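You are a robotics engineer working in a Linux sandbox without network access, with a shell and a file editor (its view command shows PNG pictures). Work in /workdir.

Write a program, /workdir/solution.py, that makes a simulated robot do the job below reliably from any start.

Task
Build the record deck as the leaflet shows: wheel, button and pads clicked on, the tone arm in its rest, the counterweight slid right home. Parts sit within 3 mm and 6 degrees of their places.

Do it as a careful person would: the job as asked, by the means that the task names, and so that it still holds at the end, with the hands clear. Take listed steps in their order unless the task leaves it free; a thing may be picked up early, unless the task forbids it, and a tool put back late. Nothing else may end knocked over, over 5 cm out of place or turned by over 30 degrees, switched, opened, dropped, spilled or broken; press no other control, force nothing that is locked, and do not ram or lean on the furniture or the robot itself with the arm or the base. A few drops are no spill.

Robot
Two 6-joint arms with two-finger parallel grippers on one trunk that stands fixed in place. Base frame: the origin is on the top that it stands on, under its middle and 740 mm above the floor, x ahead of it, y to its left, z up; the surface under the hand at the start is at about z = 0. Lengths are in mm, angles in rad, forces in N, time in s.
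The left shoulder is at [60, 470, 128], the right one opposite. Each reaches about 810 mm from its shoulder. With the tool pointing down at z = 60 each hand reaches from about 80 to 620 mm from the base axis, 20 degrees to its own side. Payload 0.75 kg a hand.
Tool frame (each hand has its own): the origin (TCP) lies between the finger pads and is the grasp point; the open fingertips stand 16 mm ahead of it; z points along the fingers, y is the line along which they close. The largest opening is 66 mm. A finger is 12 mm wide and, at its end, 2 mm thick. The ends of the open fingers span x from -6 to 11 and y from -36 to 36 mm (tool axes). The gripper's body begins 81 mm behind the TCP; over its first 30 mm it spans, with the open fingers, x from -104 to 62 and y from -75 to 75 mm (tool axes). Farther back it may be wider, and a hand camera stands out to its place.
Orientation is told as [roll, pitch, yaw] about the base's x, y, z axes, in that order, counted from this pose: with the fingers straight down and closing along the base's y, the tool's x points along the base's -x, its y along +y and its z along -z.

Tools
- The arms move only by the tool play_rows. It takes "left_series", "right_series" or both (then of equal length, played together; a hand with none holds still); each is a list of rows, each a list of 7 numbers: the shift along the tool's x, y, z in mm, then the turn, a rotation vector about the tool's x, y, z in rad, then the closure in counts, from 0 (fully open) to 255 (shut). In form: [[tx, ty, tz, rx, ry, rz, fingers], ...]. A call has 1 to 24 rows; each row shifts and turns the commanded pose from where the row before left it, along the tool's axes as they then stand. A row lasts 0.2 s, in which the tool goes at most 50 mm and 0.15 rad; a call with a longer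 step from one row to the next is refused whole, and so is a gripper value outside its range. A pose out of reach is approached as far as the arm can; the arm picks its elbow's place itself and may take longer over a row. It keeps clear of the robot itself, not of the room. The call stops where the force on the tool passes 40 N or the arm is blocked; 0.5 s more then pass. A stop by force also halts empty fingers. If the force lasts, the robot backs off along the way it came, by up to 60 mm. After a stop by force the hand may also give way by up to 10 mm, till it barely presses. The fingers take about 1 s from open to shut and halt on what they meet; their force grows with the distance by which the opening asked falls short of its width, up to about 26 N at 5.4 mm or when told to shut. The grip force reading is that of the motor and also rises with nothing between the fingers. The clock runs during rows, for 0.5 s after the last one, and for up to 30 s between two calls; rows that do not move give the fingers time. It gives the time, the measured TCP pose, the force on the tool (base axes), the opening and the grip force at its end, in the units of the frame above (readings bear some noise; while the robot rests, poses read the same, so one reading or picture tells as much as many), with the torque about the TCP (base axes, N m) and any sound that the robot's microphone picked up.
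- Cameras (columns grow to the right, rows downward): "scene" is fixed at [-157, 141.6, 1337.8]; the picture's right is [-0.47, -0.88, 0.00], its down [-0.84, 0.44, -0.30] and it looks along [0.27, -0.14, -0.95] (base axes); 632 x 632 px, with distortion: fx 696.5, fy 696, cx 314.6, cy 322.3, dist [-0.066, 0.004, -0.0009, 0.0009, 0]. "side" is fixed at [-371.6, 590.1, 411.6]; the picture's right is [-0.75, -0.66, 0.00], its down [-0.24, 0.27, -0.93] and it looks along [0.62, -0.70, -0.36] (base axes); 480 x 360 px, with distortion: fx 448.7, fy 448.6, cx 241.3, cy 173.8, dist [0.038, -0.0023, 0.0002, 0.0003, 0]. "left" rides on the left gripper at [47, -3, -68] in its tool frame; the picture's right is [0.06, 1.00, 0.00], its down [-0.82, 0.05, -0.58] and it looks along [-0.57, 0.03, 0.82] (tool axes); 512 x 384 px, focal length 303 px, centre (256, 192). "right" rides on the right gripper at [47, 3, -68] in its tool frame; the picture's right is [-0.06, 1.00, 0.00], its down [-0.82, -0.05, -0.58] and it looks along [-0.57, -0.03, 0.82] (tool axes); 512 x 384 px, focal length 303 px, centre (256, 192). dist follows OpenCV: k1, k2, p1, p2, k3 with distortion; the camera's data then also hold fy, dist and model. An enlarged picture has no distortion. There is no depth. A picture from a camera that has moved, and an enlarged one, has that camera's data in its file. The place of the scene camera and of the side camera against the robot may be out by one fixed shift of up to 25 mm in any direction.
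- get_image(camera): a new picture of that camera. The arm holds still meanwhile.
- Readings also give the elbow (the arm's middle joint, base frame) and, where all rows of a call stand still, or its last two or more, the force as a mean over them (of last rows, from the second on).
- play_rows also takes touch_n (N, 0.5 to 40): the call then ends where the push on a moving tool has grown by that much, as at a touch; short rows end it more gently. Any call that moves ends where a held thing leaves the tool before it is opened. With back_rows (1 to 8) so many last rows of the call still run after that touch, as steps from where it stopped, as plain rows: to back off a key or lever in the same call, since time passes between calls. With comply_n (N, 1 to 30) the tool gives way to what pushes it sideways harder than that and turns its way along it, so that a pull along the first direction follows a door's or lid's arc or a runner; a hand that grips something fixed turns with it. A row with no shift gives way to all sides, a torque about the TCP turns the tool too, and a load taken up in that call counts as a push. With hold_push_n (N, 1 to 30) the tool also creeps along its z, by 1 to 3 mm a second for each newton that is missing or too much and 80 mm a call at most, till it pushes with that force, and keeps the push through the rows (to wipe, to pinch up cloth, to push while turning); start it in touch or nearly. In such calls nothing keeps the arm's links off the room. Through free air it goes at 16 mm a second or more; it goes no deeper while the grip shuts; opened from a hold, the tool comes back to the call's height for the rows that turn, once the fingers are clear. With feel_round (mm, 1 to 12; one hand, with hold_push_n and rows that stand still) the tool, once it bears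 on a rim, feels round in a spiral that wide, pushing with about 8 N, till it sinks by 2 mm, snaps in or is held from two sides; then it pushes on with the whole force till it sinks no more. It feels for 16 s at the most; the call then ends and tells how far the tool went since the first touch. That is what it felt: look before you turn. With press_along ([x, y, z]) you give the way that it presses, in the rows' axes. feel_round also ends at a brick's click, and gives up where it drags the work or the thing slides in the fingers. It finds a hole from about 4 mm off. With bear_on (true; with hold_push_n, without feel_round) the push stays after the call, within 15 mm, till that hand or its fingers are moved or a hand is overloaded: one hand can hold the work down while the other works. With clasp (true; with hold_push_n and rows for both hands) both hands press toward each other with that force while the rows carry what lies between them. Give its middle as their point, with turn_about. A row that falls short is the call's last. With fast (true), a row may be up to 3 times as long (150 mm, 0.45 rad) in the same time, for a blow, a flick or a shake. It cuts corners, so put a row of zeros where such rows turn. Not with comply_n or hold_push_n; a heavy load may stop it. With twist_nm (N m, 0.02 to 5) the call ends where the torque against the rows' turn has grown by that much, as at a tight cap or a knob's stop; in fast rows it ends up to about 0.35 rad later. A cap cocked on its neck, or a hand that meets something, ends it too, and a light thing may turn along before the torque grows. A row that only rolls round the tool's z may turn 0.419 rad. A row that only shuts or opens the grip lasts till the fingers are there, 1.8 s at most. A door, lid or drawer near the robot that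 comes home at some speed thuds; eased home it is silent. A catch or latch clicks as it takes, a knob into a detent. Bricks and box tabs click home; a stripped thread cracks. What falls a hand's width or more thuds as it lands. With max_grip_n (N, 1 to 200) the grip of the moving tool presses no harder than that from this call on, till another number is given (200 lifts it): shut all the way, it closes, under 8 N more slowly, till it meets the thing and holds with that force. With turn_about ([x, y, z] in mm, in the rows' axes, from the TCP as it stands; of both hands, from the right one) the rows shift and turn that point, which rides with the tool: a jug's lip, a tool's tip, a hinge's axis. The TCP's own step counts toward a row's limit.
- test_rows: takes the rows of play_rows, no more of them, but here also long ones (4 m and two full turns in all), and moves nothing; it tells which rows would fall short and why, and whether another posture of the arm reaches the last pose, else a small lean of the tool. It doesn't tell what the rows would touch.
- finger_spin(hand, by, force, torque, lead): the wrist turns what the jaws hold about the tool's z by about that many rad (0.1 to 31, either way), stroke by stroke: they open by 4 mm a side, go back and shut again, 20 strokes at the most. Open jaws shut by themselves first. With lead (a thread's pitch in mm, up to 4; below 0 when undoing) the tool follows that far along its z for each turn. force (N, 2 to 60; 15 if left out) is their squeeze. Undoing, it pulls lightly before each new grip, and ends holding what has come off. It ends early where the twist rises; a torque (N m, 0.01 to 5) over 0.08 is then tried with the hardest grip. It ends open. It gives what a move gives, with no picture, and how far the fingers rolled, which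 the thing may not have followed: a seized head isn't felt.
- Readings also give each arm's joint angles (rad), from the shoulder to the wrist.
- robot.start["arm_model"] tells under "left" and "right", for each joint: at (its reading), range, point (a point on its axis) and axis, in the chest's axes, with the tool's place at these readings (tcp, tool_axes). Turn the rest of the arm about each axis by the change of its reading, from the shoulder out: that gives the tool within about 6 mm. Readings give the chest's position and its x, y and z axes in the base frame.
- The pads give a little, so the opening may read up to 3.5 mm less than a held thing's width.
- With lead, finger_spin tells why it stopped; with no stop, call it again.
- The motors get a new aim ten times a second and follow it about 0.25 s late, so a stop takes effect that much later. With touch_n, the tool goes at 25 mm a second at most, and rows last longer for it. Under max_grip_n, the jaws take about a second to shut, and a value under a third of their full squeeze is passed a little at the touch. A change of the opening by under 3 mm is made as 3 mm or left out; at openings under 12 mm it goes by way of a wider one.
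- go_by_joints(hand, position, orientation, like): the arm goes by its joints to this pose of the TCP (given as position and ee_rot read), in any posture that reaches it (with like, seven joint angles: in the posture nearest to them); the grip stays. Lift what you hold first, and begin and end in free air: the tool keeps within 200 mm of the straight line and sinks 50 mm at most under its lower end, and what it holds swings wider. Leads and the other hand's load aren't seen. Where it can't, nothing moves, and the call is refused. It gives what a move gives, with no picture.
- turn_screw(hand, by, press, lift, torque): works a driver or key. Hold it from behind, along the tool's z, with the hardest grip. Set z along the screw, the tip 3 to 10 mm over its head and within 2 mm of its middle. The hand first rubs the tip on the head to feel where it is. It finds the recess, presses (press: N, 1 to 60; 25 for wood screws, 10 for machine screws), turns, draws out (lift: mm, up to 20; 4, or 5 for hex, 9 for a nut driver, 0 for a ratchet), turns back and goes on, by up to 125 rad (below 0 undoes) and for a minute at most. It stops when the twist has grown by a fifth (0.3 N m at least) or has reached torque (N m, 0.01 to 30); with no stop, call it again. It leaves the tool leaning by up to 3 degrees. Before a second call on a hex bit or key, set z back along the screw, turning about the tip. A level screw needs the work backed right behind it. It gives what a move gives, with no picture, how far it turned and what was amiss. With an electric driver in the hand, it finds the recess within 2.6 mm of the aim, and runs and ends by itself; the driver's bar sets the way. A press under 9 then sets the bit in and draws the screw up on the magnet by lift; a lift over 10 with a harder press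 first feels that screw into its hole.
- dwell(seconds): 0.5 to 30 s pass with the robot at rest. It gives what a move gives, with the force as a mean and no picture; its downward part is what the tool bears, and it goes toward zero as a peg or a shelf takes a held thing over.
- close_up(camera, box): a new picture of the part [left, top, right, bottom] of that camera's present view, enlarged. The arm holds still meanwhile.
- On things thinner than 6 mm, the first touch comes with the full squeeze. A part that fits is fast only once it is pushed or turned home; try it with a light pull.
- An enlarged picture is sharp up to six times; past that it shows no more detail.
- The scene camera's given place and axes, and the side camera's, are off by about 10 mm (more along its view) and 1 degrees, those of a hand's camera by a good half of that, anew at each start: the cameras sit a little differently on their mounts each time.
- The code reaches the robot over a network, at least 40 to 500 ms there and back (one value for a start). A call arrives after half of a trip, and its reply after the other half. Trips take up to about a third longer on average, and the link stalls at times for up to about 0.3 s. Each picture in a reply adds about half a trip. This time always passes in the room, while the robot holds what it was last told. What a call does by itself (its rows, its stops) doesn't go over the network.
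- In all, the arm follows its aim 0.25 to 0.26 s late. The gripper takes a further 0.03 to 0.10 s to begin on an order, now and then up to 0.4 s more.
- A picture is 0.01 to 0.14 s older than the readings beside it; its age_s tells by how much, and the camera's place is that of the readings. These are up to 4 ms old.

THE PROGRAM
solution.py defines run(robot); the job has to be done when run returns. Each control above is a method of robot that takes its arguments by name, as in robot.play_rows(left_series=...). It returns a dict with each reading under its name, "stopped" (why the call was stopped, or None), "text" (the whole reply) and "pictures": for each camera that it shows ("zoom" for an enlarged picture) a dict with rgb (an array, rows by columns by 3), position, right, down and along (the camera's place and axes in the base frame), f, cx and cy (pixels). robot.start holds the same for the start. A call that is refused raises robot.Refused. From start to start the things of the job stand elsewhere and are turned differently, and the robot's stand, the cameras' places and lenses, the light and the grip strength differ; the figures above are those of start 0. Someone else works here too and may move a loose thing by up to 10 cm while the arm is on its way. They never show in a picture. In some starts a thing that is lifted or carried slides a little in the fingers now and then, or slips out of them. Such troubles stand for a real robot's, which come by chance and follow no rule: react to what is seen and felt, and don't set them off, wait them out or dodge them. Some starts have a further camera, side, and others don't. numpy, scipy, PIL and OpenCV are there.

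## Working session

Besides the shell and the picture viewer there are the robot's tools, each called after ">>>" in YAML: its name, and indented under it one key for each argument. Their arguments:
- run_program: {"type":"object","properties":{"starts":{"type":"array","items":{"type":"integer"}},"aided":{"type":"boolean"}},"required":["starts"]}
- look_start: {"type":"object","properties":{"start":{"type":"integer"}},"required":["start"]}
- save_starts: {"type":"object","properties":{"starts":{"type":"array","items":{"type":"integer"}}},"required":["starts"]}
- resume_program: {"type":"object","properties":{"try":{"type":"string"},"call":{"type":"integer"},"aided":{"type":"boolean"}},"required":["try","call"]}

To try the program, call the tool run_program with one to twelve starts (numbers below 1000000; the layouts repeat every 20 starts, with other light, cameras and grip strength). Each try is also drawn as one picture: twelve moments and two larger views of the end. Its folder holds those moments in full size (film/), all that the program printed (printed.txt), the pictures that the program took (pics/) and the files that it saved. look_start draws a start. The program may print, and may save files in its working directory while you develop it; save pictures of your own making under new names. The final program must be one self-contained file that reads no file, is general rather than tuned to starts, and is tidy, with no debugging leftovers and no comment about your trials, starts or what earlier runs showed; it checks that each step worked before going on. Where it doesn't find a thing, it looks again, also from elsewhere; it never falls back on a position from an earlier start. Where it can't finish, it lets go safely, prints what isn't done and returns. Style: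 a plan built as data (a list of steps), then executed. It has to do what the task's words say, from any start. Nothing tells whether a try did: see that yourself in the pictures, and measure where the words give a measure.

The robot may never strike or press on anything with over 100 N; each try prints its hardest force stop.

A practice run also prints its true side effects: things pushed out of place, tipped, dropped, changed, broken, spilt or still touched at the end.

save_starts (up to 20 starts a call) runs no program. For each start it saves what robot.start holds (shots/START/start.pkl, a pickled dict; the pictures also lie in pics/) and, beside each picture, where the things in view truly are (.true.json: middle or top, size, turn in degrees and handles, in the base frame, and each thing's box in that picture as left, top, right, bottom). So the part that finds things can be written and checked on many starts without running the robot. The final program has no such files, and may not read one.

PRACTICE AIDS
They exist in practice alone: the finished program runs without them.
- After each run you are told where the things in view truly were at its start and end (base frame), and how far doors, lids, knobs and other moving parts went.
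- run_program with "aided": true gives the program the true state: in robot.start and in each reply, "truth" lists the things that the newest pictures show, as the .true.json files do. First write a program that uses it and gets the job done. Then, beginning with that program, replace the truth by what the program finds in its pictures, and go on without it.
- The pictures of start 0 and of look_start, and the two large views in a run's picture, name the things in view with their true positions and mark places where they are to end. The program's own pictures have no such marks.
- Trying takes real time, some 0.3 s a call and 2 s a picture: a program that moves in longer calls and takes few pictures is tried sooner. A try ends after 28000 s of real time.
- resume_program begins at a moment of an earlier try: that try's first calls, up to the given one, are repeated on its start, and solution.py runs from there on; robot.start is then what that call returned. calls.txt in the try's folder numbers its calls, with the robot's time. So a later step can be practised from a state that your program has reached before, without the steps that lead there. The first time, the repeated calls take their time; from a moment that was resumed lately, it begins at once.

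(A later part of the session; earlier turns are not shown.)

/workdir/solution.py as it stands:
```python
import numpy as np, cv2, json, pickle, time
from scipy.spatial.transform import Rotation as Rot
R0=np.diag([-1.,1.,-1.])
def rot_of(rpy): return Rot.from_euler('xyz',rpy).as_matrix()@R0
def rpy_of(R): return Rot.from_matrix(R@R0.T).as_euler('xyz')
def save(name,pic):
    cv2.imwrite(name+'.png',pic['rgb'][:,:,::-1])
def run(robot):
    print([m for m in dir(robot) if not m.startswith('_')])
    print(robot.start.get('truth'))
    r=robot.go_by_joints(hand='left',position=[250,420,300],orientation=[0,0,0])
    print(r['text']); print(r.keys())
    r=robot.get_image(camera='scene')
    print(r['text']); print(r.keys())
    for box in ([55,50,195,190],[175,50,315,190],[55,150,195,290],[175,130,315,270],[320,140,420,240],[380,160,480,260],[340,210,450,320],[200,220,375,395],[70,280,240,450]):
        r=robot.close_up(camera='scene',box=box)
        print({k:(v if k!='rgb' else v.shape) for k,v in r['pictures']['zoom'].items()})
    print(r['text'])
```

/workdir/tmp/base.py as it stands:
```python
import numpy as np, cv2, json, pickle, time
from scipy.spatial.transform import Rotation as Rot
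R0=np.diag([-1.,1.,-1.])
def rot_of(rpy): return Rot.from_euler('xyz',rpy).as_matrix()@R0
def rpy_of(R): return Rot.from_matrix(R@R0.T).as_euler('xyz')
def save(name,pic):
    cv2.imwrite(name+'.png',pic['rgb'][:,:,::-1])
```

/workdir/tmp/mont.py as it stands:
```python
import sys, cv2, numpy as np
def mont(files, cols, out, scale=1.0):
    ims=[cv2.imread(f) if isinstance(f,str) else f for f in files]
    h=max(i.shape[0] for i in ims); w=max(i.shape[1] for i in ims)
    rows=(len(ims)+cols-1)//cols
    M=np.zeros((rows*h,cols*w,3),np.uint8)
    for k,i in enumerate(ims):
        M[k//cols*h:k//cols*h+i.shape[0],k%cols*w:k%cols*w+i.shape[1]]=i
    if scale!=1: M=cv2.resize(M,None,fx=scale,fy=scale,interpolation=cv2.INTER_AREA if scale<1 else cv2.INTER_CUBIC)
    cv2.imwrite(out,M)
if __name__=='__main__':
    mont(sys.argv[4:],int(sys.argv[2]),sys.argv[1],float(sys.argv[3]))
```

>>> run_program:
  starts: [0]
  aided: true

```text
start 0: the program ran to its end; ended at 4 s after 11 calls; force stops 0; side effects: none; picture: runs/002_start0/film.png
truly, at the start (base frame, mm): brass bearing middle [186.0, -220.0, 24.0], turned -107.0 degrees; platter spindle middle [419.0, -274.0, 45.0], turned -104.0 degrees; spoked platter middle [340.0, 250.0, 31.0], turned -90.0 degrees; arm pillar middle [434.0, -340.0, 44.0], turned 39.0 degrees; arm rest middle [395.0, -235.0, 44.0], turned -90.0 degrees; silver tone arm middle [306.0, -375.0, 30.0], turned -90.0 degrees; counterweight middle [357.0, -269.0, 19.0], turned 109.0 degrees; drive wheel middle [131.0, -294.0, 12.0], turned 165.0 degrees; cream start button middle [322.0, -310.0, 17.0], turned -84.0 degrees; red record pad middle [151.0, 316.0, 10.0], turned 73.0 degrees; red record pad middle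 [42.0, 289.0, 6.0], turned -117.0 degrees; red record pad middle [204.0, 147.0, 14.0], turned -2.0 degrees; record deck plinth middle [270.0, -30.0, 26.0], turned -90.0 degrees; leaflet middle [562.0, 11.0, 133.0], turned -90.0 degrees; parts board middle [300.0, -310.0, 17.0], turned -90.0 degrees; parts board middle [300.0, 250.0, 14.0], turned -90.0 degrees
truly, at the end (base frame, mm): brass bearing middle [186.0, -220.0, 24.0], turned -107.0 degrees; platter spindle middle [419.0, -274.0, 45.0], turned -104.0 degrees; spoked platter middle [340.0, 250.0, 31.0], turned -90.0 degrees; arm pillar middle [434.0, -340.0, 44.0], turned 39.0 degrees; arm rest middle [395.0, -235.0, 44.0], turned -90.0 degrees; silver tone arm middle [306.0, -375.0, 30.0], turned -90.0 degrees; counterweight middle [357.0, -269.0, 19.0], turned 109.0 degrees; drive wheel middle [131.0, -294.0, 12.0], turned 165.0 degrees; cream start button middle [322.0, -310.0, 17.0], turned -84.0 degrees; red record pad middle [151.0, 316.0, 10.0], turned 73.0 degrees; red record pad middle [42.0, 289.0, 6.0], turned -117.0 degrees; red record pad middle [204.0, 147.0, 14.0], turned -2.0 degrees; parts board middle [300.0, -310.0, 17.0], turned -90.0 degrees; parts board middle [300.0, 250.0, 14.0], turned -90.0 degrees; record deck plinth middle [270.0, -30.0, 26.0], turned -90.0 degrees
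ght_elbow', 'chest position', 'chest axes', 'truth', 'pictures'])
taken
dict_keys(['stopped', 'text', 'taken', 'truth', 'pictures'])
{'position': array([-157. ,  141.6, 1337.8]), 'right': array([-0.4662, -0.8847,  0.    ]), 'down': array([-0.8439,  0.4447, -0.3002]), 'along': array([ 0.2656, -0.14  , -0.9539]), 'f': 3039.7, 'cx': 1156.5, 'cy': 1212.2, 'age_s': 0.098, 'rgb': (632, 632, 3)}
{'position': array([-157. ,  141.6, 1337.8]), 'right': array([-0.4662, -0.8847,  0.    ]), 'down': array([-0.8439,  0.4447, -0.3002]), 'along': array([ 0.2656, -0.14  , -0.9539]), 'f': 3073.7, 'cx': 627.3, 'cy': 1217.2, 'age_s': 0.095, 'rgb': (632, 632, 3)}
{'position': array([-157. ,  141.6, 1337.8]), 'right': array([-0.4662, -0.8847,  0.    ]), 'down': array([-0.8439,  0.4447, -0.3002]), 'along': array([ 0.2656, -0.14  , -0.9539]), 'f': 3068.2, 'cx': 1159.9, 'cy': 771.9, 'age_s': 0.115, 'rgb': (632, 632, 3)}
{'position': array([-157. ,  141.6, 1337.8]), 'right': array([-0.4662, -0.8847,  0.    ]), 'down': array([-0.8439,  0.4447, -0.3002]), 'along': array([ 0.2656, -0.14  , -0.9539]), 'f': 3110.1, 'cx': 629.3, 'cy': 865.5, 'age_s': 0.111, 'rgb': (632, 632, 3)}
{'position': array([-157. ,  141.6, 1337.8]), 'right': array([-0.4662, -0.8847,  0.    ]), 'down': array([-0.8439,  0.4447, -0.3002]), 'along': array([ 0.2656, -0.14  , -0.9539]), 'f': 4359.9, 'cx': -32.4, 'cy': 1147.7, 'age_s': 0.108, 'rgb': (632, 632, 3)}
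{'position': array([-157. ,  141.6, 1337.8]), 'right': array([-0.4662, -0.8847,  0.    ]), 'down': array([-0.8439,  0.4447, -0.3002]), 'along': array([ 0.2656, -0.14  , -0.9539]), 'f': 4359.9, 'cx': -409.7, 'cy': 1022.6, 'age_s': 0.104, 'rgb': (632, 632, 3)}
{'position': array([-157. ,  141.6, 1337.8]), 'right': array([-0.4662, -0.8847,  0.    ]), 'down': array([-0.8439,  0.4447, -0.3002]), 'along': array([ 0.2656, -0.14  , -0.9539]), 'f': 3985.3, 'cx': -145.3, 'cy': 644.9, 'age_s': 0.101, 'rgb': (632, 632, 3)}
{'position': array([-157. ,  141.6, 1337.8]), 'right': array([-0.4662, -0.8847,  0.    ]), 'down': array([-0.8439,  0.4447, -0.3002]), 'along': array([ 0.2656, -0.14  , -0.9539]), 'f': 2506.3, 'cx': 414.0, 'cy': 369.3, 'age_s': 0.087, 'rgb': (632, 632, 3)}
{'position': array([-157. ,  141.6, 1337.8]), 'right': array([-0.4662, -0.8847,  0.    ]), 'down': array([-0.8439,  0.4447, -0.3002]), 'along': array([ 0.2656, -0.14  , -0.9539]), 'f': 2546.4, 'cx': 904.9, 'cy': 157.4, 'age_s': 0.084, 'rgb': (632, 632, 3)}
3.66 times; it has an f, cx and cy of its own
```

```bash
cd /workdir; ls runs/002_start0 runs/002_start0/pics; cat runs/002_start0/calls.txt; head -c 3500 runs/002_start0/printed.txt | tail -c 1500; head -1 runs/002_start0/printed.txt; python3 tmp/mont.py tmp/m1.png 2 1 $(ls runs/002_start0/pics/*zoom.png | head -4);  python3 tmp/mont.py tmp/m2.png 2 1 $(ls runs/002_start0/pics/*zoom.png | tail -5 | head -4)
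```

```text
runs/002_start0:
calls.txt
film
film.png
pics
printed.txt
solution.py

runs/002_start0/pics:
000_left.json
000_left.png
000_right.json
000_right.png
000_scene.json
000_scene.png
000_side.json
000_side.png
002_scene.json
002_scene.png
003_zoom.json
003_zoom.png
004_zoom.json
004_zoom.png
005_zoom.json
005_zoom.png
006_zoom.json
006_zoom.png
007_zoom.json
007_zoom.png
008_zoom.json
008_zoom.png
009_zoom.json
009_zoom.png
010_zoom.json
010_zoom.png
011_zoom.json
011_zoom.png
1 2.5 s go_by_joints
2 2.5 s get_image
3 2.6 s close_up
4 2.8 s close_up
5 2.9 s close_up
6 3.0 s close_up
7 3.2 s close_up
8 3.3 s close_up
9 3.4 s close_up
10 3.5 s close_up
11 3.7 s close_up
parts board', 'centre': [300.0, -310.0, 17.0], 'size': [220.0, 280.0, 34.0], 'yaw': -90.0, 'tilt': 0, 'foot_top_z': [0.0, 34.0]}, {'name': 'parts board', 'centre': [300.0, 250.0, 14.0], 'size': [220.0, 280.0, 28.0], 'yaw': -90.0, 'tilt': 0, 'foot_top_z': [0.0, 28.0]}]
clock: 2.5
left_position: [252.9, 418.2, 297.4]
left_ee_rot: [0.002, 0.014, -0.002]
left_ft_force: [3.7, -1.7, 3.6]
left_wrist_torque: [-0.01, 0.09, 0.04]
left_gripper_width: 66.0
left_grip_force: 0.1
left_joint angles: [0.26, -0.487, 0.0, 1.801, 0.002, 1.841, 0.257]
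left_elbow: [-25.0, 492.1, 421.0]
right_position: [412.2, -393.5, 229.9]
right_ee_rot: [-0.007, 0.009, 0.002]
right_ft_force: [0.7, 0.5, 1.0]
right_wrist_torque: [0.0, 0.04, -0.01]
right_gripper_width: 66.0
right_grip_force: 0.1
right_joint angles: [0.216, 0.01, 0.0, 1.553, -0.005, 1.59, 0.213]
right_elbow: [120.8, -456.9, 427.1]
chest position: [-0.0, 0.0, 128.0]
chest axes: [[1.0, 0.0, 0.0], [0.0, 1.0, 0.0], [0.0, 0.0, 1.0]]
dict_keys(['stopped', 'text', 'clock', 'left_position', 'left_ee_rot', 'left_ft_force', 'left_wrist_torque', 'left_gripper_width', 'left_grip_force', 'left_joint angles', 'left_elbow', 'right_position', 'right_ee_rot', 'right_ft_force', 'right_wrist_torque', 'right_gripper_width', 'right_grip_force', 'right_joint angles', 'right_elbow', 'chest position', 'chest axes', 'truth', 'pictures'])
taken
dict_keys(['stopped', 'text', 'taken', 'truth', 'pictures'])
{'position': array([-157. ,  141.6, 1337.8]), 'right': array([-0.4662, -['Refused', 'start']
```

View /workdir/tmp/m1.png

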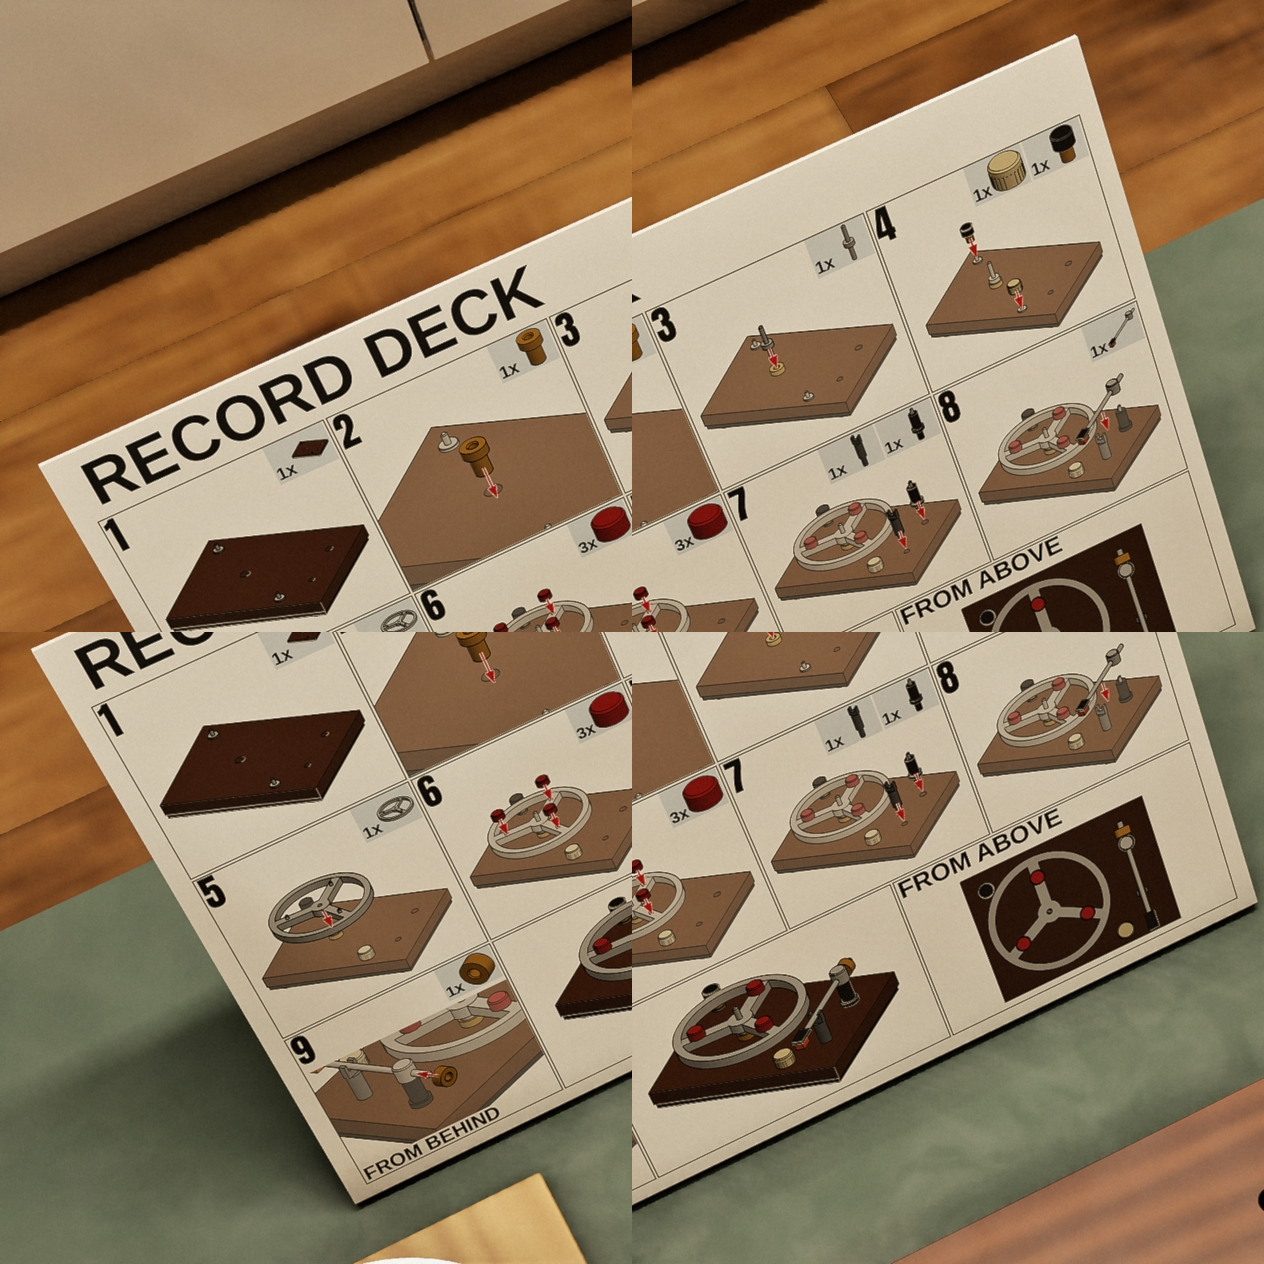

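View /workdir/tmp/m2.png

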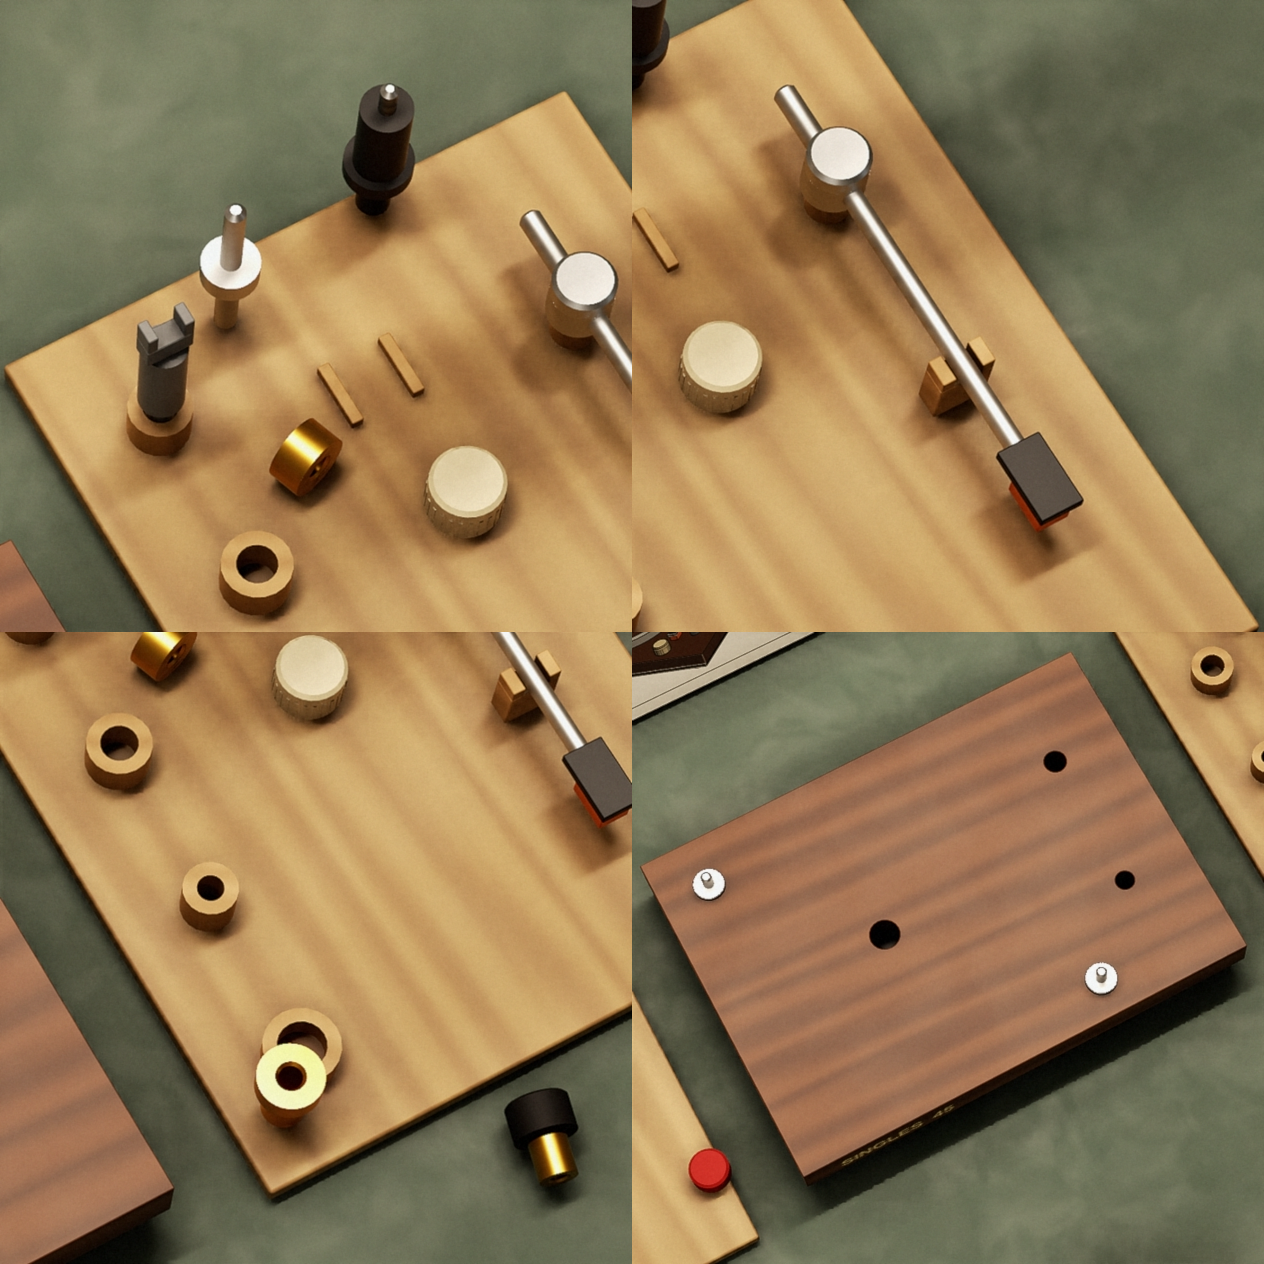

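```bash
cd /workdir
cat tmp/base.py > solution.py; cat >> solution.py <<'E'
def run(robot):
    np.set_printoptions(precision=3,suppress=True)
    t0=time.time()
    r=robot.go_by_joints(hand='left',position=[250,420,300],orientation=[0,0,0])
    r=robot.go_by_joints(hand='right',position=[300,-100,150],orientation=[0,0,0])
    def show(tag,r): print(tag,r['clock'],r['right_position'],r['right_ee_rot'],r['right_ft_force'],r['right_gripper_width'],r['right_joint angles'],list(r.get('pictures',{})),round(time.time()-t0,1))
    show('goto',r)
    r=robot.play_rows(right_series=[[0,0,0,0,0,0,0]]); show('zero',r); print(r['text'])
    r=robot.play_rows(right_series=[[0,0,0,0,0,0,0]]); show('zero',r)
    for ax in range(3):
        for s in [1]*6+[-1]*8:
            row=[0]*7; row[ax]=s
            r=robot.play_rows(right_series=[row]); show(str(row),r)
    print(robot.test_rows(right_series=[[0,0,100,0,0,0,0],[-500,0,0,0,0,0,0]]))
E
```

```text
(no output)
```

>>> run_program:
  starts: [0]

```text
start 0: the program ran to its end; ended at 39 s after 47 calls; force stops 0; side effects: none; picture: runs/003_start0/film.png
truly, at the start (base frame, mm): brass bearing middle [186.0, -220.0, 24.0], turned -107.0 degrees; platter spindle middle [419.0, -274.0, 45.0], turned -104.0 degrees; spoked platter middle [340.0, 250.0, 31.0], turned -90.0 degrees; arm pillar middle [434.0, -340.0, 44.0], turned 39.0 degrees; arm rest middle [395.0, -235.0, 44.0], turned -90.0 degrees; silver tone arm middle [306.0, -375.0, 30.0], turned -90.0 degrees; counterweight middle [357.0, -269.0, 19.0], turned 109.0 degrees; drive wheel middle [131.0, -294.0, 12.0], turned 165.0 degrees; cream start button middle [322.0, -310.0, 17.0], turned -84.0 degrees; red record pad middle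 [151.0, 316.0, 10.0], turned 73.0 degrees; red record pad middle [42.0, 289.0, 6.0], turned -117.0 degrees; red record pad middle [204.0, 147.0, 14.0], turned -2.0 degrees; record deck plinth middle [270.0, -30.0, 26.0], turned -90.0 degrees; leaflet middle [562.0, 11.0, 133.0], turned -90.0 degrees; parts board middle [300.0, -310.0, 17.0], turned -90.0 degrees; parts board middle [300.0, 250.0, 14.0], turned -90.0 degrees
truly, at the end (base frame, mm): brass bearing middle [186.0, -220.0, 24.0], turned -107.0 degrees; platter spindle middle [419.0, -274.0, 45.0], turned -104.0 degrees; spoked platter middle [340.0, 250.0, 31.0], turned -90.0 degrees; arm pillar middle [434.0, -340.0, 44.0], turned 39.0 degrees; arm rest middle [395.0, -235.0, 44.0], turned -90.0 degrees; silver tone arm middle [306.0, -375.0, 30.0], turned -90.0 degrees; counterweight middle [357.0, -269.0, 19.0], turned 109.0 degrees; drive wheel middle [131.0, -294.0, 12.0], turned 165.0 degrees; cream start button middle [322.0, -310.0, 17.0], turned -84.0 degrees; red record pad middle [151.0, 316.0, 10.0], turned 73.0 degrees; red record pad middle [42.0, 289.0, 6.0], turned -117.0 degrees; red record pad middle [204.0, 147.0, 14.0], turned -2.0 degrees; record deck plinth middle [270.0, -30.0, 26.0], turned -90.0 degrees; parts board middle [300.0, -310.0, 17.0], turned -90.0 degrees; leaflet middle [562.0, 11.0, 133.0], turned -90.0 degrees; parts board middle [300.0, 250.0, 14.0], turned -90.0 degrees
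.0
[0, 0, 1, 0, 0, 0, 0] 28.5 [301.5, -101.3, 139.2] [-0.024, 0.018, -0.003] [1.5, 4.3, 1.6] 66.0 [0.99, 0.323, 0.0, 1.431, 0.002, 1.417, 0.993] [] 19.8
[0, 0, 1, 0, 0, 0, 0] 29.2 [301.3, -101.8, 137.8] [-0.026, 0.017, -0.003] [2.3, 4.0, 0.5] 66.0 [0.99, 0.323, 0.0, 1.436, 0.002, 1.414, 0.993] [] 20.3
[0, 0, 1, 0, 0, 0, 0] 30.0 [301.4, -101.6, 137.3] [-0.024, 0.016, -0.003] [2.2, 3.3, 2.5] 66.0 [0.99, 0.323, 0.0, 1.438, 0.002, 1.41, 0.993] [] 21.0
[0, 0, 1, 0, 0, 0, 0] 30.8 [301.1, -102.0, 136.1] [-0.024, 0.018, -0.003] [1.3, 3.1, 1.6] 66.0 [0.99, 0.323, 0.0, 1.442, 0.002, 1.407, 0.993] [] 21.6
[0, 0, 1, 0, 0, 0, 0] 31.6 [301.3, -101.8, 135.8] [-0.023, 0.016, -0.005] [2.3, 4.3, 1.9] 66.0 [0.99, 0.323, 0.0, 1.443, 0.002, 1.403, 0.993] [] 22.1
[0, 0, 1, 0, 0, 0, 0] 32.4 [301.0, -102.4, 133.9] [-0.024, 0.016, -0.005] [1.9, 3.5, 1.4] 66.0 [0.99, 0.323, 0.0, 1.45, 0.002, 1.4, 0.993] [] 22.7
[0, 0, -1, 0, 0, 0, 0] 33.2 [301.0, -102.4, 133.9] [-0.024, 0.018, -0.005] [1.2, 2.1, 0.3] 66.0 [0.99, 0.323, 0.0, 1.45, 0.002, 1.398, 0.993] [] 23.3
[0, 0, -1, 0, 0, 0, 0] 34.0 [301.0, -102.5, 133.9] [-0.024, 0.018, -0.005] [0.6, 0.7, 0.0] 66.0 [0.99, 0.323, 0.0, 1.45, 0.002, 1.4, 0.993] [] 24.1
[0, 0, -1, 0, 0, 0, 0] 34.7 [300.8, -102.9, 134.1] [-0.026, 0.017, -0.005] [-0.6, -0.2, -1.4] 66.0 [0.99, 0.323, 0.0, 1.45, 0.002, 1.401, 0.993] [] 24.7
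[0, 0, -1, 0, 0, 0, 0] 35.5 [300.4, -103.5, 134.3] [-0.03, 0.019, -0.005] [-1.9, -2.3, -2.5] 66.0 [0.99, 0.323, 0.0, 1.45, 0.002, 1.405, 0.993] [] 25.2
[0, 0, -1, 0, 0, 0, 0] 36.3 [300.5, -103.5, 134.5] [-0.028, 0.019, -0.005] [-1.4, -1.9, -2.6] 66.0 [0.99, 0.323, 0.0, 1.449, 0.002, 1.407, 0.993] [] 25.7
[0, 0, -1, 0, 0, 0, 0] 37.1 [300.3, -103.9, 134.8] [-0.031, 0.021, -0.005] [-0.6, -1.7, -1.7] 66.0 [0.99, 0.321, 0.0, 1.449, 0.002, 1.408, 0.993] [] 26.2
[0, 0, -1, 0, 0, 0, 0] 37.9 [300.8, -103.5, 136.4] [-0.03, 0.021, -0.005] [-1.9, -2.3, -1.9] 66.0 [0.99, 0.321, 0.0, 1.443, 0.002, 1.414, 0.993] [] 26.8
[0, 0, -1, 0, 0, 0, 0] 38.7 [300.8, -103.6, 136.8] [-0.03, 0.021, -0.005] [-1.2, -1.2, -2.0] 66.0 [0.99, 0.321, 0.0, 1.442, 0.002, 1.415, 0.993] [] 27.3
{'stopped': None, 'text': 'right hand would fall short: row 2 (row 2: joint 2 at its end (1 is at the shoulder); short by 275.0 mm and 0.0 rad; no clear posture reaches the last pose from here)', 'right hand would fall short': 'row 2 (row 2: joint 2 at its end (1 is at the shoulder); short by 275.0 mm and 0.0 rad; no clear posture reaches the last pose from here)', 'pictures': {}}
```

```bash
cd /workdir; cat runs/003*/printed.txt | cut -c1-700; ls runs/003*/pics | wc -l
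```

```text
goto 4.1 [299.6, -104.6, 144.2] [-0.021, 0.014, -0.003] [-3.1, -3.9, -1.4] 66.0 [0.99, 0.304, 0.0, 1.443, 0.002, 1.419, 0.993] [] 2.6
zero 4.9 [299.5, -104.1, 144.1] [-0.019, 0.014, -0.003] [-2.8, -5.3, -0.6] 66.0 [0.991, 0.305, 0.0, 1.443, 0.002, 1.419, 0.993] [] 3.0
clock: 4.9
left_position: [252.5, 418.4, 296.1]
left_ee_rot: [0.003, 0.023, -0.002]
left_ft_force: [3.1, -1.9, 3.0]
left_mean force: [3.26, -1.34, 2.91]
left_wrist_torque: [0.0, 0.07, 0.0]
left_gripper_width: 66.0
left_grip_force: 0.1
left_joint angles: [0.258, -0.483, 0.0, 1.803, 0.003, 1.845, 0.257]
left_elbow: [-24.1, 492.2, 420.9]
right_position: [299.5, -104.1, 144.1]
right_ee_rot: [-0.019, 0.014, -0.003]
right_ft_force: [-2.8, -5.3, -0.6]
right_mean force: [-2.82, -4.47, -1.0]
right_wrist_torque: [-0.09, 0.05, 0.03]
right_gripper_width: 66.0
right_grip_force: 0.0
right_joint angles: [0.991, 0.305, 0.0, 1.443, 0.002, 1.419, 0.993]
right_elbow: [140.0, -347.0, 395.9]
right joints allow a turn about the tool's z of: [1.92, -4.014]
chest position: [-0.0, 0.0, 128.0]
chest axes: [[1.0, 0.0, 0.0], [0.0, 1.0, 0.0], [0.0, 0.0, 1.0]]
zero 5.7 [299.5, -104.0, 144.2] [-0.019, 0.012, -0.004] [-3.0, -4.0, -1.6] 66.0 [0.991, 0.305, 0.0, 1.442, 0.002, 1.419, 0.993] [] 3.5
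[1, 0, 0, 0, 0, 0, 0] 6.5 [298.9, -103.0, 143.9] [-0.019, 0.012, -0.004] [-2.0, -3.6, -0.9] 66.0 [0.993, 0.305, 0.0, 1.442, 0.002, 1.419, 0.997] [] 4.3
[1, 0, 0, 0, 0, 0, 0] 7.2 [298.4, -102.5, 143.9] [-0.019, 0.012, -0.004] [-0.3, -1.9, 0.2] 66.0 [0.995, 0.305, 0.0, 1.442, 0.002, 1.419, 0.998] [] 4.8
[1, 0, 0, 0, 0, 0, 0] 8.0 [297.9, -102.1, 144.3] [-0.018, 0.012, -0.004] [0.3, -0.1, 1.4] 66.0 [0.997, 0.305, 0.0, 1.44, 0.002, 1.417, 1.0] [] 5.3
[1, 0, 0, 0, 0, 0, 0] 8.8 [297.2, -101.6, 144.1] [-0.018, 0.01, -0.004] [1.5, 1.0, 1.4] 66.0 [0.998, 0.305, 0.0, 1.442, 0.002, 1.415, 1.002] [] 5.9
[1, 0, 0, 0, 0, 0, 0] 9.6 [296.6, -101.5, 142.9] [-0.019, 0.012, -0.003] [1.7, 1.6, 3.0] 66.0 [1.0, 0.305, 0.0, 1.445, 0.002, 1.414, 1.002] [] 6.4
[1, 0, 0, 0, 0, 0, 0] 10.4 [294.9, -101.5, 141.8] [-0.021, 0.014, -0.005] [1.4, 2.3, 1.2] 66.0 [1.004, 0.305, 0.0, 1.449, 0.002, 1.412, 1.007] [] 6.9
[-1, 0, 0, 0, 0, 0, 0] 11.2 [294.8, -101.5, 141.7] [-0.021, 0.014, -0.005] [1.1, 1.3, 1.4] 66.0 [1.004, 0.305, 0.0, 1.449, 0.002, 1.412, 1.007] [] 7.5
[-1, 0, 0, 0, 0, 0, 0] 11.9 [294.8, -101.5, 141.6] [-0.021, 0.014, -0.005] [-1.0, -0.7, 0.0] 66.0 [1.004, 0.305, 0.0, 1.449, 0.002, 1.412, 1.007] [] 8.2
[-1, 0, 0, 0, 0, 0, 0] 12.7 [294.8, -101.5, 141.6] [-0.021, 0.014, -0.005] [-1.8, -0.4, 0.7] 66.0 [1.004, 0.305, 0.0, 1.449, 0.002, 1.412, 1.007] [] 8.7
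[-1, 0, 0, 0, 0, 0, 0] 13.5 [295.4, -101.8, 141.7] [-0.021, 0.014, -0.005] [-2.6, -3.2, -0.7] 66.0 [1.002, 0.305, 0.0, 1.449, 0.002, 1.412, 1.005] [] 9.3
[-1, 0, 0, 0, 0, 0, 0] 14.3 [296.0, -101.9, 141.9] [-0.019, 0.014, -0.003] [-2.5, -2.0, -1.3] 66.0 [1.0, 0.305, 0.0, 1.449, 0.002, 1.412, 1.004] [] 9.8
[-1, 0, 0, 0, 0, 0, 0] 15.1 [297.0, -101.1, 143.2] [-0.016, 0.01, -0.004] [-3.8, -4.2, -1.0] 66.0 [0.998, 0.305, 0.0, 1.443, 0.002, 1.412, 1.002] [] 10.3
[-1, 0, 0, 0, 0, 0, 0] 15.9 [298.0, -101.3, 143.4] [-0.016, 0.01, -0.004] [-3.2, -4.0, -1.9] 66.0 [0.997, 0.305, 0.0, 1.442, 0.002, 1.412, 1.0] [] 10.8
[-1, 0, 0, 0, 0, 0, 0] 16.7 [299.1, -101.2, 143.7] [-0.014, 0.01, -0.004] [-2.8, -4.5, -2.1] 66.0 [0.995, 0.307, 0.0, 1.44, 0.002, 1.412, 0.998] [] 11.3
[0, 1, 0, 0, 0, 0, 0] 17.4 [299.5, -100.8, 143.9] [-0.014, 0.009, -0.004] [-3.7, -4.8, -1.5] 66.0 [0.995, 0.309, 0.0, 1.436, 0.002, 1.414, 0.998] [] 12.2
[0, 1, 0, 0, 0, 0, 0] 18.2 [300.0, -100.1, 144.4] [-0.014, 0.009, -0.004] [-3.5, -5.3, -2.0] 66.0 [0.995, 0.312, 0.0, 1.429, 0.002, 1.415, 0.998] [] 12.7
[0, 1, 0, 0, 0, 0, 0] 19.0 [300.3, -99.7, 144.7] [-0.014, 0.009, -0.004] [-3.0, -4.6, -1.2] 66.0 [0.995, 0.314, 0.0, 1.428, 0.002, 1.417, 0.998] [] 13.2
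[0, 1, 0, 0, 0, 0, 0] 19.8 [301.2, -98.5, 145.0] [-0.014, 0.009, -0.004] [-2.9, -5.2, -2.1] 66.0 [0.995, 0.318, 0.0, 1.419, 0.002, 1.421, 0.998] [] 13.7
[0, 1, 0, 0, 0, 0, 0] 20.6 [301.7, -97.5, 144.3] [-0.014, 0.01, -0.004] [-3.2, -4.6, -1.1] 66.0 [0.995, 0.323, 0.0, 1.415, 0.002, 1.421, 0.998] [] 14.2
[0, 1, 0, 0, 0, 0, 0] 21.4 [301.8, -97.3, 144.5] [-0.014, 0.009, -0.004] [-3.6, -5.6, -1.6] 66.0 [0.995, 0.323, 0.0, 1.414, 0.002, 1.422, 0.998] [] 14.7
[0, -1, 0, 0, 0, 0, 0] 22.2 [301.8, -97.1, 144.6] [-0.014, 0.009, -0.004] [-3.5, -5.2, -1.1] 66.0 [0.995, 0.323, 0.0, 1.412, 0.002, 1.422, 0.998] [] 15.2
[0, -1, 0, 0, 0, 0, 0] 23.0 [301.8, -97.1, 144.7] [-0.014, 0.009, -0.004] [-0.3, -1.1, -0.2] 66.0 [0.995, 0.323, 0.0, 1.412, 0.002, 1.422, 0.998] [] 16.0
[0, -1, 0, 0, 0, 0, 0] 23.7 [301.8, -97.1, 144.6] [-0.014, 0.009, -0.004] [0.4, 1.4, 1.0] 66.0 [0.995, 0.323, 0.0, 1.412, 0.002, 1.422, 0.998] [] 16.5
[0, -1, 0, 0, 0, 0, 0] 24.5 [301.7, -97.2, 144.5] [-0.014, 0.01, -0.004] [1.2, 0.3, 0.3] 66.0 [0.995, 0.323, 0.0, 1.412, 0.002, 1.422, 0.998] [] 17.0
[0, -1, 0, 0, 0, 0, 0] 25.3 [301.1, -97.9, 143.1] [-0.018, 0.012, -0.004] [1.9, 2.7, 1.5] 66.0 [0.995, 0.323, 0.0, 1.417, 0.002, 1.422, 0.998] [] 17.5
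[0, -1, 0, 0, 0, 0, 0] 26.1 [301.2, -99.5, 141.4] [-0.021, 0.014, -0.004] [1.9, 3.1, 0.4] 66.0 [0.993, 0.323, 0.0, 1.422, 0.002, 1.421, 0.997] [] 18.0
[0, -1, 0, 0, 0, 0, 0] 26.9 [301.2, -99.6, 141.3] [-0.021, 0.014, -0.004] [1.1, 2.6, 1.3] 66.0 [0.993, 0.323, 0.0, 1.424, 0.002, 1.421, 0.997] [] 18.5
[0, -1, 0, 0, 0, 0, 0] 27.7 [301.0, -100.8, 139.7] [-0.024, 0.018, -0.003] [1.6, 3.9, 1.5] 66.0 [0.991, 0.323, 0.0, 1.429, 0.002, 1.419, 0.995] [] 19.0
[0, 0, 1, 0, 0, 0, 0] 28.5 [301.5, -101.3, 139.2] [-0.024, 0.018, -0.003] [1.5, 4.3, 1.6] 66.0 [0.99, 0.323, 0.0, 1.431, 0.002, 1.417, 0.993] [] 19.8
[0, 0, 1, 0, 0, 0, 0] 29.2 [301.3, -101.8, 137.8] [-0.026, 0.017, -0.003] [2.3, 4.0, 0.5] 66.0 [0.99, 0.323, 0.0, 1.436, 0.002, 1.414, 0.993] [] 20.3
[0, 0, 1, 0, 0, 0, 0] 30.0 [301.4, -101.6, 137.3] [-0.024, 0.016, -0.003] [2.2, 3.3, 2.5] 66.0 [0.99, 0.323, 0.0, 1.438, 0.002, 1.41, 0.993] [] 21.0
[0, 0, 1, 0, 0, 0, 0] 30.8 [301.1, -102.0, 136.1] [-0.024, 0.018, -0.003] [1.3, 3.1, 1.6] 66.0 [0.99, 0.323, 0.0, 1.442, 0.002, 1.407, 0.993] [] 21.6
[0, 0, 1, 0, 0, 0, 0] 31.6 [301.3, -101.8, 135.8] [-0.023, 0.016, -0.005] [2.3, 4.3, 1.9] 66.0 [0.99, 0.323, 0.0, 1.443, 0.002, 1.403, 0.993] [] 22.1
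[0, 0, 1, 0, 0, 0, 0] 32.4 [301.0, -102.4, 133.9] [-0.024, 0.016, -0.005] [1.9, 3.5, 1.4] 66.0 [0.99, 0.323, 0.0, 1.45, 0.002, 1.4, 0.993] [] 22.7
[0, 0, -1, 0, 0, 0, 0] 33.2 [301.0, -102.4, 133.9] [-0.024, 0.018, -0.005] [1.2, 2.1, 0.3] 66.0 [0.99, 0.323, 0.0, 1.45, 0.002, 1.398, 0.993] [] 23.3
[0, 0, -1, 0, 0, 0, 0] 34.0 [301.0, -102.5, 133.9] [-0.024, 0.018, -0.005] [0.6, 0.7, 0.0] 66.0 [0.99, 0.323, 0.0, 1.45, 0.002, 1.4, 0.993] [] 24.1
[0, 0, -1, 0, 0, 0, 0] 34.7 [300.8, -102.9, 134.1] [-0.026, 0.017, -0.005] [-0.6, -0.2, -1.4] 66.0 [0.99, 0.323, 0.0, 1.45, 0.002, 1.401, 0.993] [] 24.7
[0, 0, -1, 0, 0, 0, 0] 35.5 [300.4, -103.5, 134.3] [-0.03, 0.019, -0.005] [-1.9, -2.3, -2.5] 66.0 [0.99, 0.323, 0.0, 1.45, 0.002, 1.405, 0.993] [] 25.2
[0, 0, -1, 0, 0, 0, 0] 36.3 [300.5, -103.5, 134.5] [-0.028, 0.019, -0.005] [-1.4, -1.9, -2.6] 66.0 [0.99, 0.323, 0.0, 1.449, 0.002, 1.407, 0.993] [] 25.7
[0, 0, -1, 0, 0, 0, 0] 37.1 [300.3, -103.9, 134.8] [-0.031, 0.021, -0.005] [-0.6, -1.7, -1.7] 66.0 [0.99, 0.321, 0.0, 1.449, 0.002, 1.408, 0.993] [] 26.2
[0, 0, -1, 0, 0, 0, 0] 37.9 [300.8, -103.5, 136.4] [-0.03, 0.021, -0.005] [-1.9, -2.3, -1.9] 66.0 [0.99, 0.321, 0.0, 1.443, 0.002, 1.414, 0.993] [] 26.8
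[0, 0, -1, 0, 0, 0, 0] 38.7 [300.8, -103.6, 136.8] [-0.03, 0.021, -0.005] [-1.2, -1.2, -2.0] 66.0 [0.99, 0.321, 0.0, 1.442, 0.002, 1.415, 0.993] [] 27.3
{'stopped': None, 'text': 'right hand would fall short: row 2 (row 2: joint 2 at its end (1 is at the shoulder); short by 275.0 mm and 0.0 rad; no clear posture reaches the last pose from here)', 'right hand would fall short': 'row 2 (row 2: joint 2 at its end (1 is at the shoulder); short by 275.0 mm and 0.0 rad; no clear posture reaches the last pose from here)', 'pictures': {}}
8
```

```bash
cd /workdir
cat >> tmp/base.py <<'E'
CAMP={'left':np.array([47,-3,-68.]),'right':np.array([47,3,-68.])}
CAMA={'left':np.array([-.57,.03,.82]),'right':np.array([-.57,-.03,.82])}
def rz(a): return Rot.from_rotvec([0,0,a]).as_matrix()
def ry(a): return Rot.from_rotvec([0,a,0]).as_matrix()
def rx(a): return Rot.from_rotvec([a,0,0]).as_matrix()
def view_pose(hand,target,yaw,lean,dist):
    R=rz(yaw)@ry(-lean)@R0
    a=R@CAMA[hand]; a/=np.linalg.norm(a)
    return np.array(target)-a*dist-R@CAMP[hand],R
def goto(robot,hand,p,R):
    return robot.go_by_joints(hand=hand,position=[float(x) for x in p],orientation=[float(x) for x in rpy_of(R)])
def proj(pic,P):
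    d=np.atleast_2d(P)-pic['position']
    z=d@pic['along']
    return np.stack([pic['cx']+pic['f']*(d@pic['right'])/z,pic['cy']+pic['f']*(d@pic['down'])/z],1)
E
cat tmp/base.py > solution.py; cat >> solution.py <<'E'
def run(robot):
    np.set_printoptions(precision=3,suppress=True)
    D=np.radians
    robot.go_by_joints(hand='left',position=[250,420,300],orientation=[0,0,0])
    views=[('right',(419,-274,45),20,35,260,3.5),('right',(434,-340,44),10,35,260,3.5),('right',(395,-235,44),30,35,260,3.5),
    ('right',(357,-269,19),30,20,250,5),('right',(322,-310,17),30,30,250,5),('right',(186,-220,24),70,30,250,5),('right',(131,-294,12),75,-30,250,5),
    ('right',(355,-375,30),60,30,250,3.5),('right',(250,-375,30),70,25,250,3.5),('right',(205,-95,45),70,30,250,5),
    ('left',(340,250,31),-40,20,330,1.6),('left',(340,250,31),-40,30,250,4),('left',(204,147,14),-65,30,250,5),('left',(345,80,45),-55,30,250,5)]
    for hand,t,yaw,lean,dist,zoom in views:
        p,R=view_pose(hand,t,D(yaw),D(lean),dist)
        try:
            if hand=='left' and t[1]==250 and dist==330: robot.go_by_joints(hand='right',position=[250,-420,300],orientation=[0,0,0])
            r=goto(robot,hand,p,R)
        except robot.Refused as e:
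            print(t,e); continue
        print(t,p,r['stopped'],r[hand+'_joint angles'])
        pic=robot.get_image(camera=hand)['pictures'][hand]
        u,v=proj(pic,t)[0]
        w,h=256/zoom,192/zoom
        robot.close_up(camera=hand,box=[u-w,v-h,u+w,v+h])
E
```

```text
(no output)
```

>>> run_program:
  starts: [0]

```text
start 0: the program ran to its end; ended at 31 s after 44 calls; force stops 0; side effects: none; picture: runs/004_start0/film.png
truly, at the start (base frame, mm): brass bearing middle [186.0, -220.0, 24.0], turned -107.0 degrees; platter spindle middle [419.0, -274.0, 45.0], turned -104.0 degrees; spoked platter middle [340.0, 250.0, 31.0], turned -90.0 degrees; arm pillar middle [434.0, -340.0, 44.0], turned 39.0 degrees; arm rest middle [395.0, -235.0, 44.0], turned -90.0 degrees; silver tone arm middle [306.0, -375.0, 30.0], turned -90.0 degrees; counterweight middle [357.0, -269.0, 19.0], turned 109.0 degrees; drive wheel middle [131.0, -294.0, 12.0], turned 165.0 degrees; cream start button middle [322.0, -310.0, 17.0], turned -84.0 degrees; red record pad middle [151.0, 316.0, 10.0], turned 73.0 degrees; red record pad middle [42.0, 289.0, 6.0], turned -117.0 degrees; red record pad middle [204.0, 147.0, 14.0], turned -2.0 degrees; record deck plinth middle [270.0, -30.0, 26.0], turned -90.0 degrees; leaflet middle [562.0, 11.0, 133.0], turned -90.0 degrees; parts board middle [300.0, -310.0, 17.0], turned -90.0 degrees; parts board middle [300.0, 250.0, 14.0], turned -90.0 degrees
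truly, at the end (base frame, mm): brass bearing middle [186.0, -220.0, 24.0], turned -107.0 degrees; platter spindle middle [419.0, -274.0, 45.0], turned -104.0 degrees; spoked platter middle [340.0, 250.0, 31.0], turned -90.0 degrees; arm pillar middle [434.0, -340.0, 44.0], turned 39.0 degrees; arm rest middle [395.0, -235.0, 44.0], turned -90.0 degrees; silver tone arm middle [306.0, -375.0, 30.0], turned -90.0 degrees; counterweight middle [357.0, -269.0, 19.0], turned 109.0 degrees; drive wheel middle [131.0, -294.0, 12.0], turned 165.0 degrees; cream start button middle [322.0, -310.0, 17.0], turned -84.0 degrees; red record pad middle [151.0, 316.0, 10.0], turned 73.0 degrees; red record pad middle [42.0, 289.0, 6.0], turned -117.0 degrees; red record pad middle [204.0, 147.0, 14.0], turned -2.0 degrees; parts board middle [300.0, 250.0, 14.0], turned -90.0 degrees; record deck plinth middle [270.0, -30.0, 26.0], turned -90.0 degrees; parts board middle [300.0, -310.0, 17.0], turned -90.0 degrees; leaflet middle [562.0, 11.0, 133.0], turned -90.0 degrees
(419, -274, 45) [ 260.99  -326.395  105.976] None [0.84, -0.606, 0.0, 2.663, -0.496, 0.613, 0.834]
(434, -340, 44) [ 269.292 -364.161  104.976] None [0.738, -0.66, 0.0, 2.697, -0.524, 0.646, 0.899]
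(395, -235, 44) [ 248.489 -314.038  104.976] None [0.833, -0.656, 0.0, 2.697, -0.349, 0.559, 0.564]
(357, -269, 19) [ 236.291 -333.488  115.205] None [0.717, -0.625, 0.0, 2.56, -0.084, 0.869, 0.234]
(322, -310, 17) [ 188.623 -381.802   87.991] None [0.733, -1.068, 0.0, 2.85, -0.133, 0.866, 0.267]
(186, -220, 24) [ 129.98  -360.737   94.991] None [0.391, -1.206, 0.0, 2.857, 0.41, 1.162, -0.935]
(131, -294, 12) [ 122.965 -306.573  178.62 ] None [1.236, -0.244, 0.0, 2.105, -0.031, 1.808, -0.073]
(355, -375, 30) [ 275.393 -503.871  100.991] None [-0.623, -0.346, 0.0, 2.478, 0.567, 1.159, -1.948]
(250, -375, 30) [ 196.293 -509.381  113.917] None [-0.824, -0.572, 0.0, 2.55, 0.389, 1.395, -2.152]
(205, -95, 45) [ 148.98  -235.737  115.991] None [1.197, -0.6, 0.0, 2.592, 0.017, 0.648, -0.037]
(340, 250, 31) [180.721 374.632 173.294] None [0.644, -0.955, 0.0, 2.487, 0.017, 1.279, -0.052]
(340, 250, 31) [221.117 343.871 101.991] None [0.632, -0.824, 0.0, 2.728, 0.054, 0.712, -0.106]
(204, 147, 14) [135.927 282.319  84.991] None [1.23, -0.798, 0.0, 2.784, -0.086, 0.63, 0.159]
(345, 80, 45) [254.464 201.442 115.991] None [0.942, -0.304, 0.0, 2.386, 0.017, 0.559, -0.037]
```

```bash
cd /workdir; python3 tmp/mont.py tmp/m1.png 4 1 runs/004*/pics/*zoom.png
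```

```text
(no output)
```

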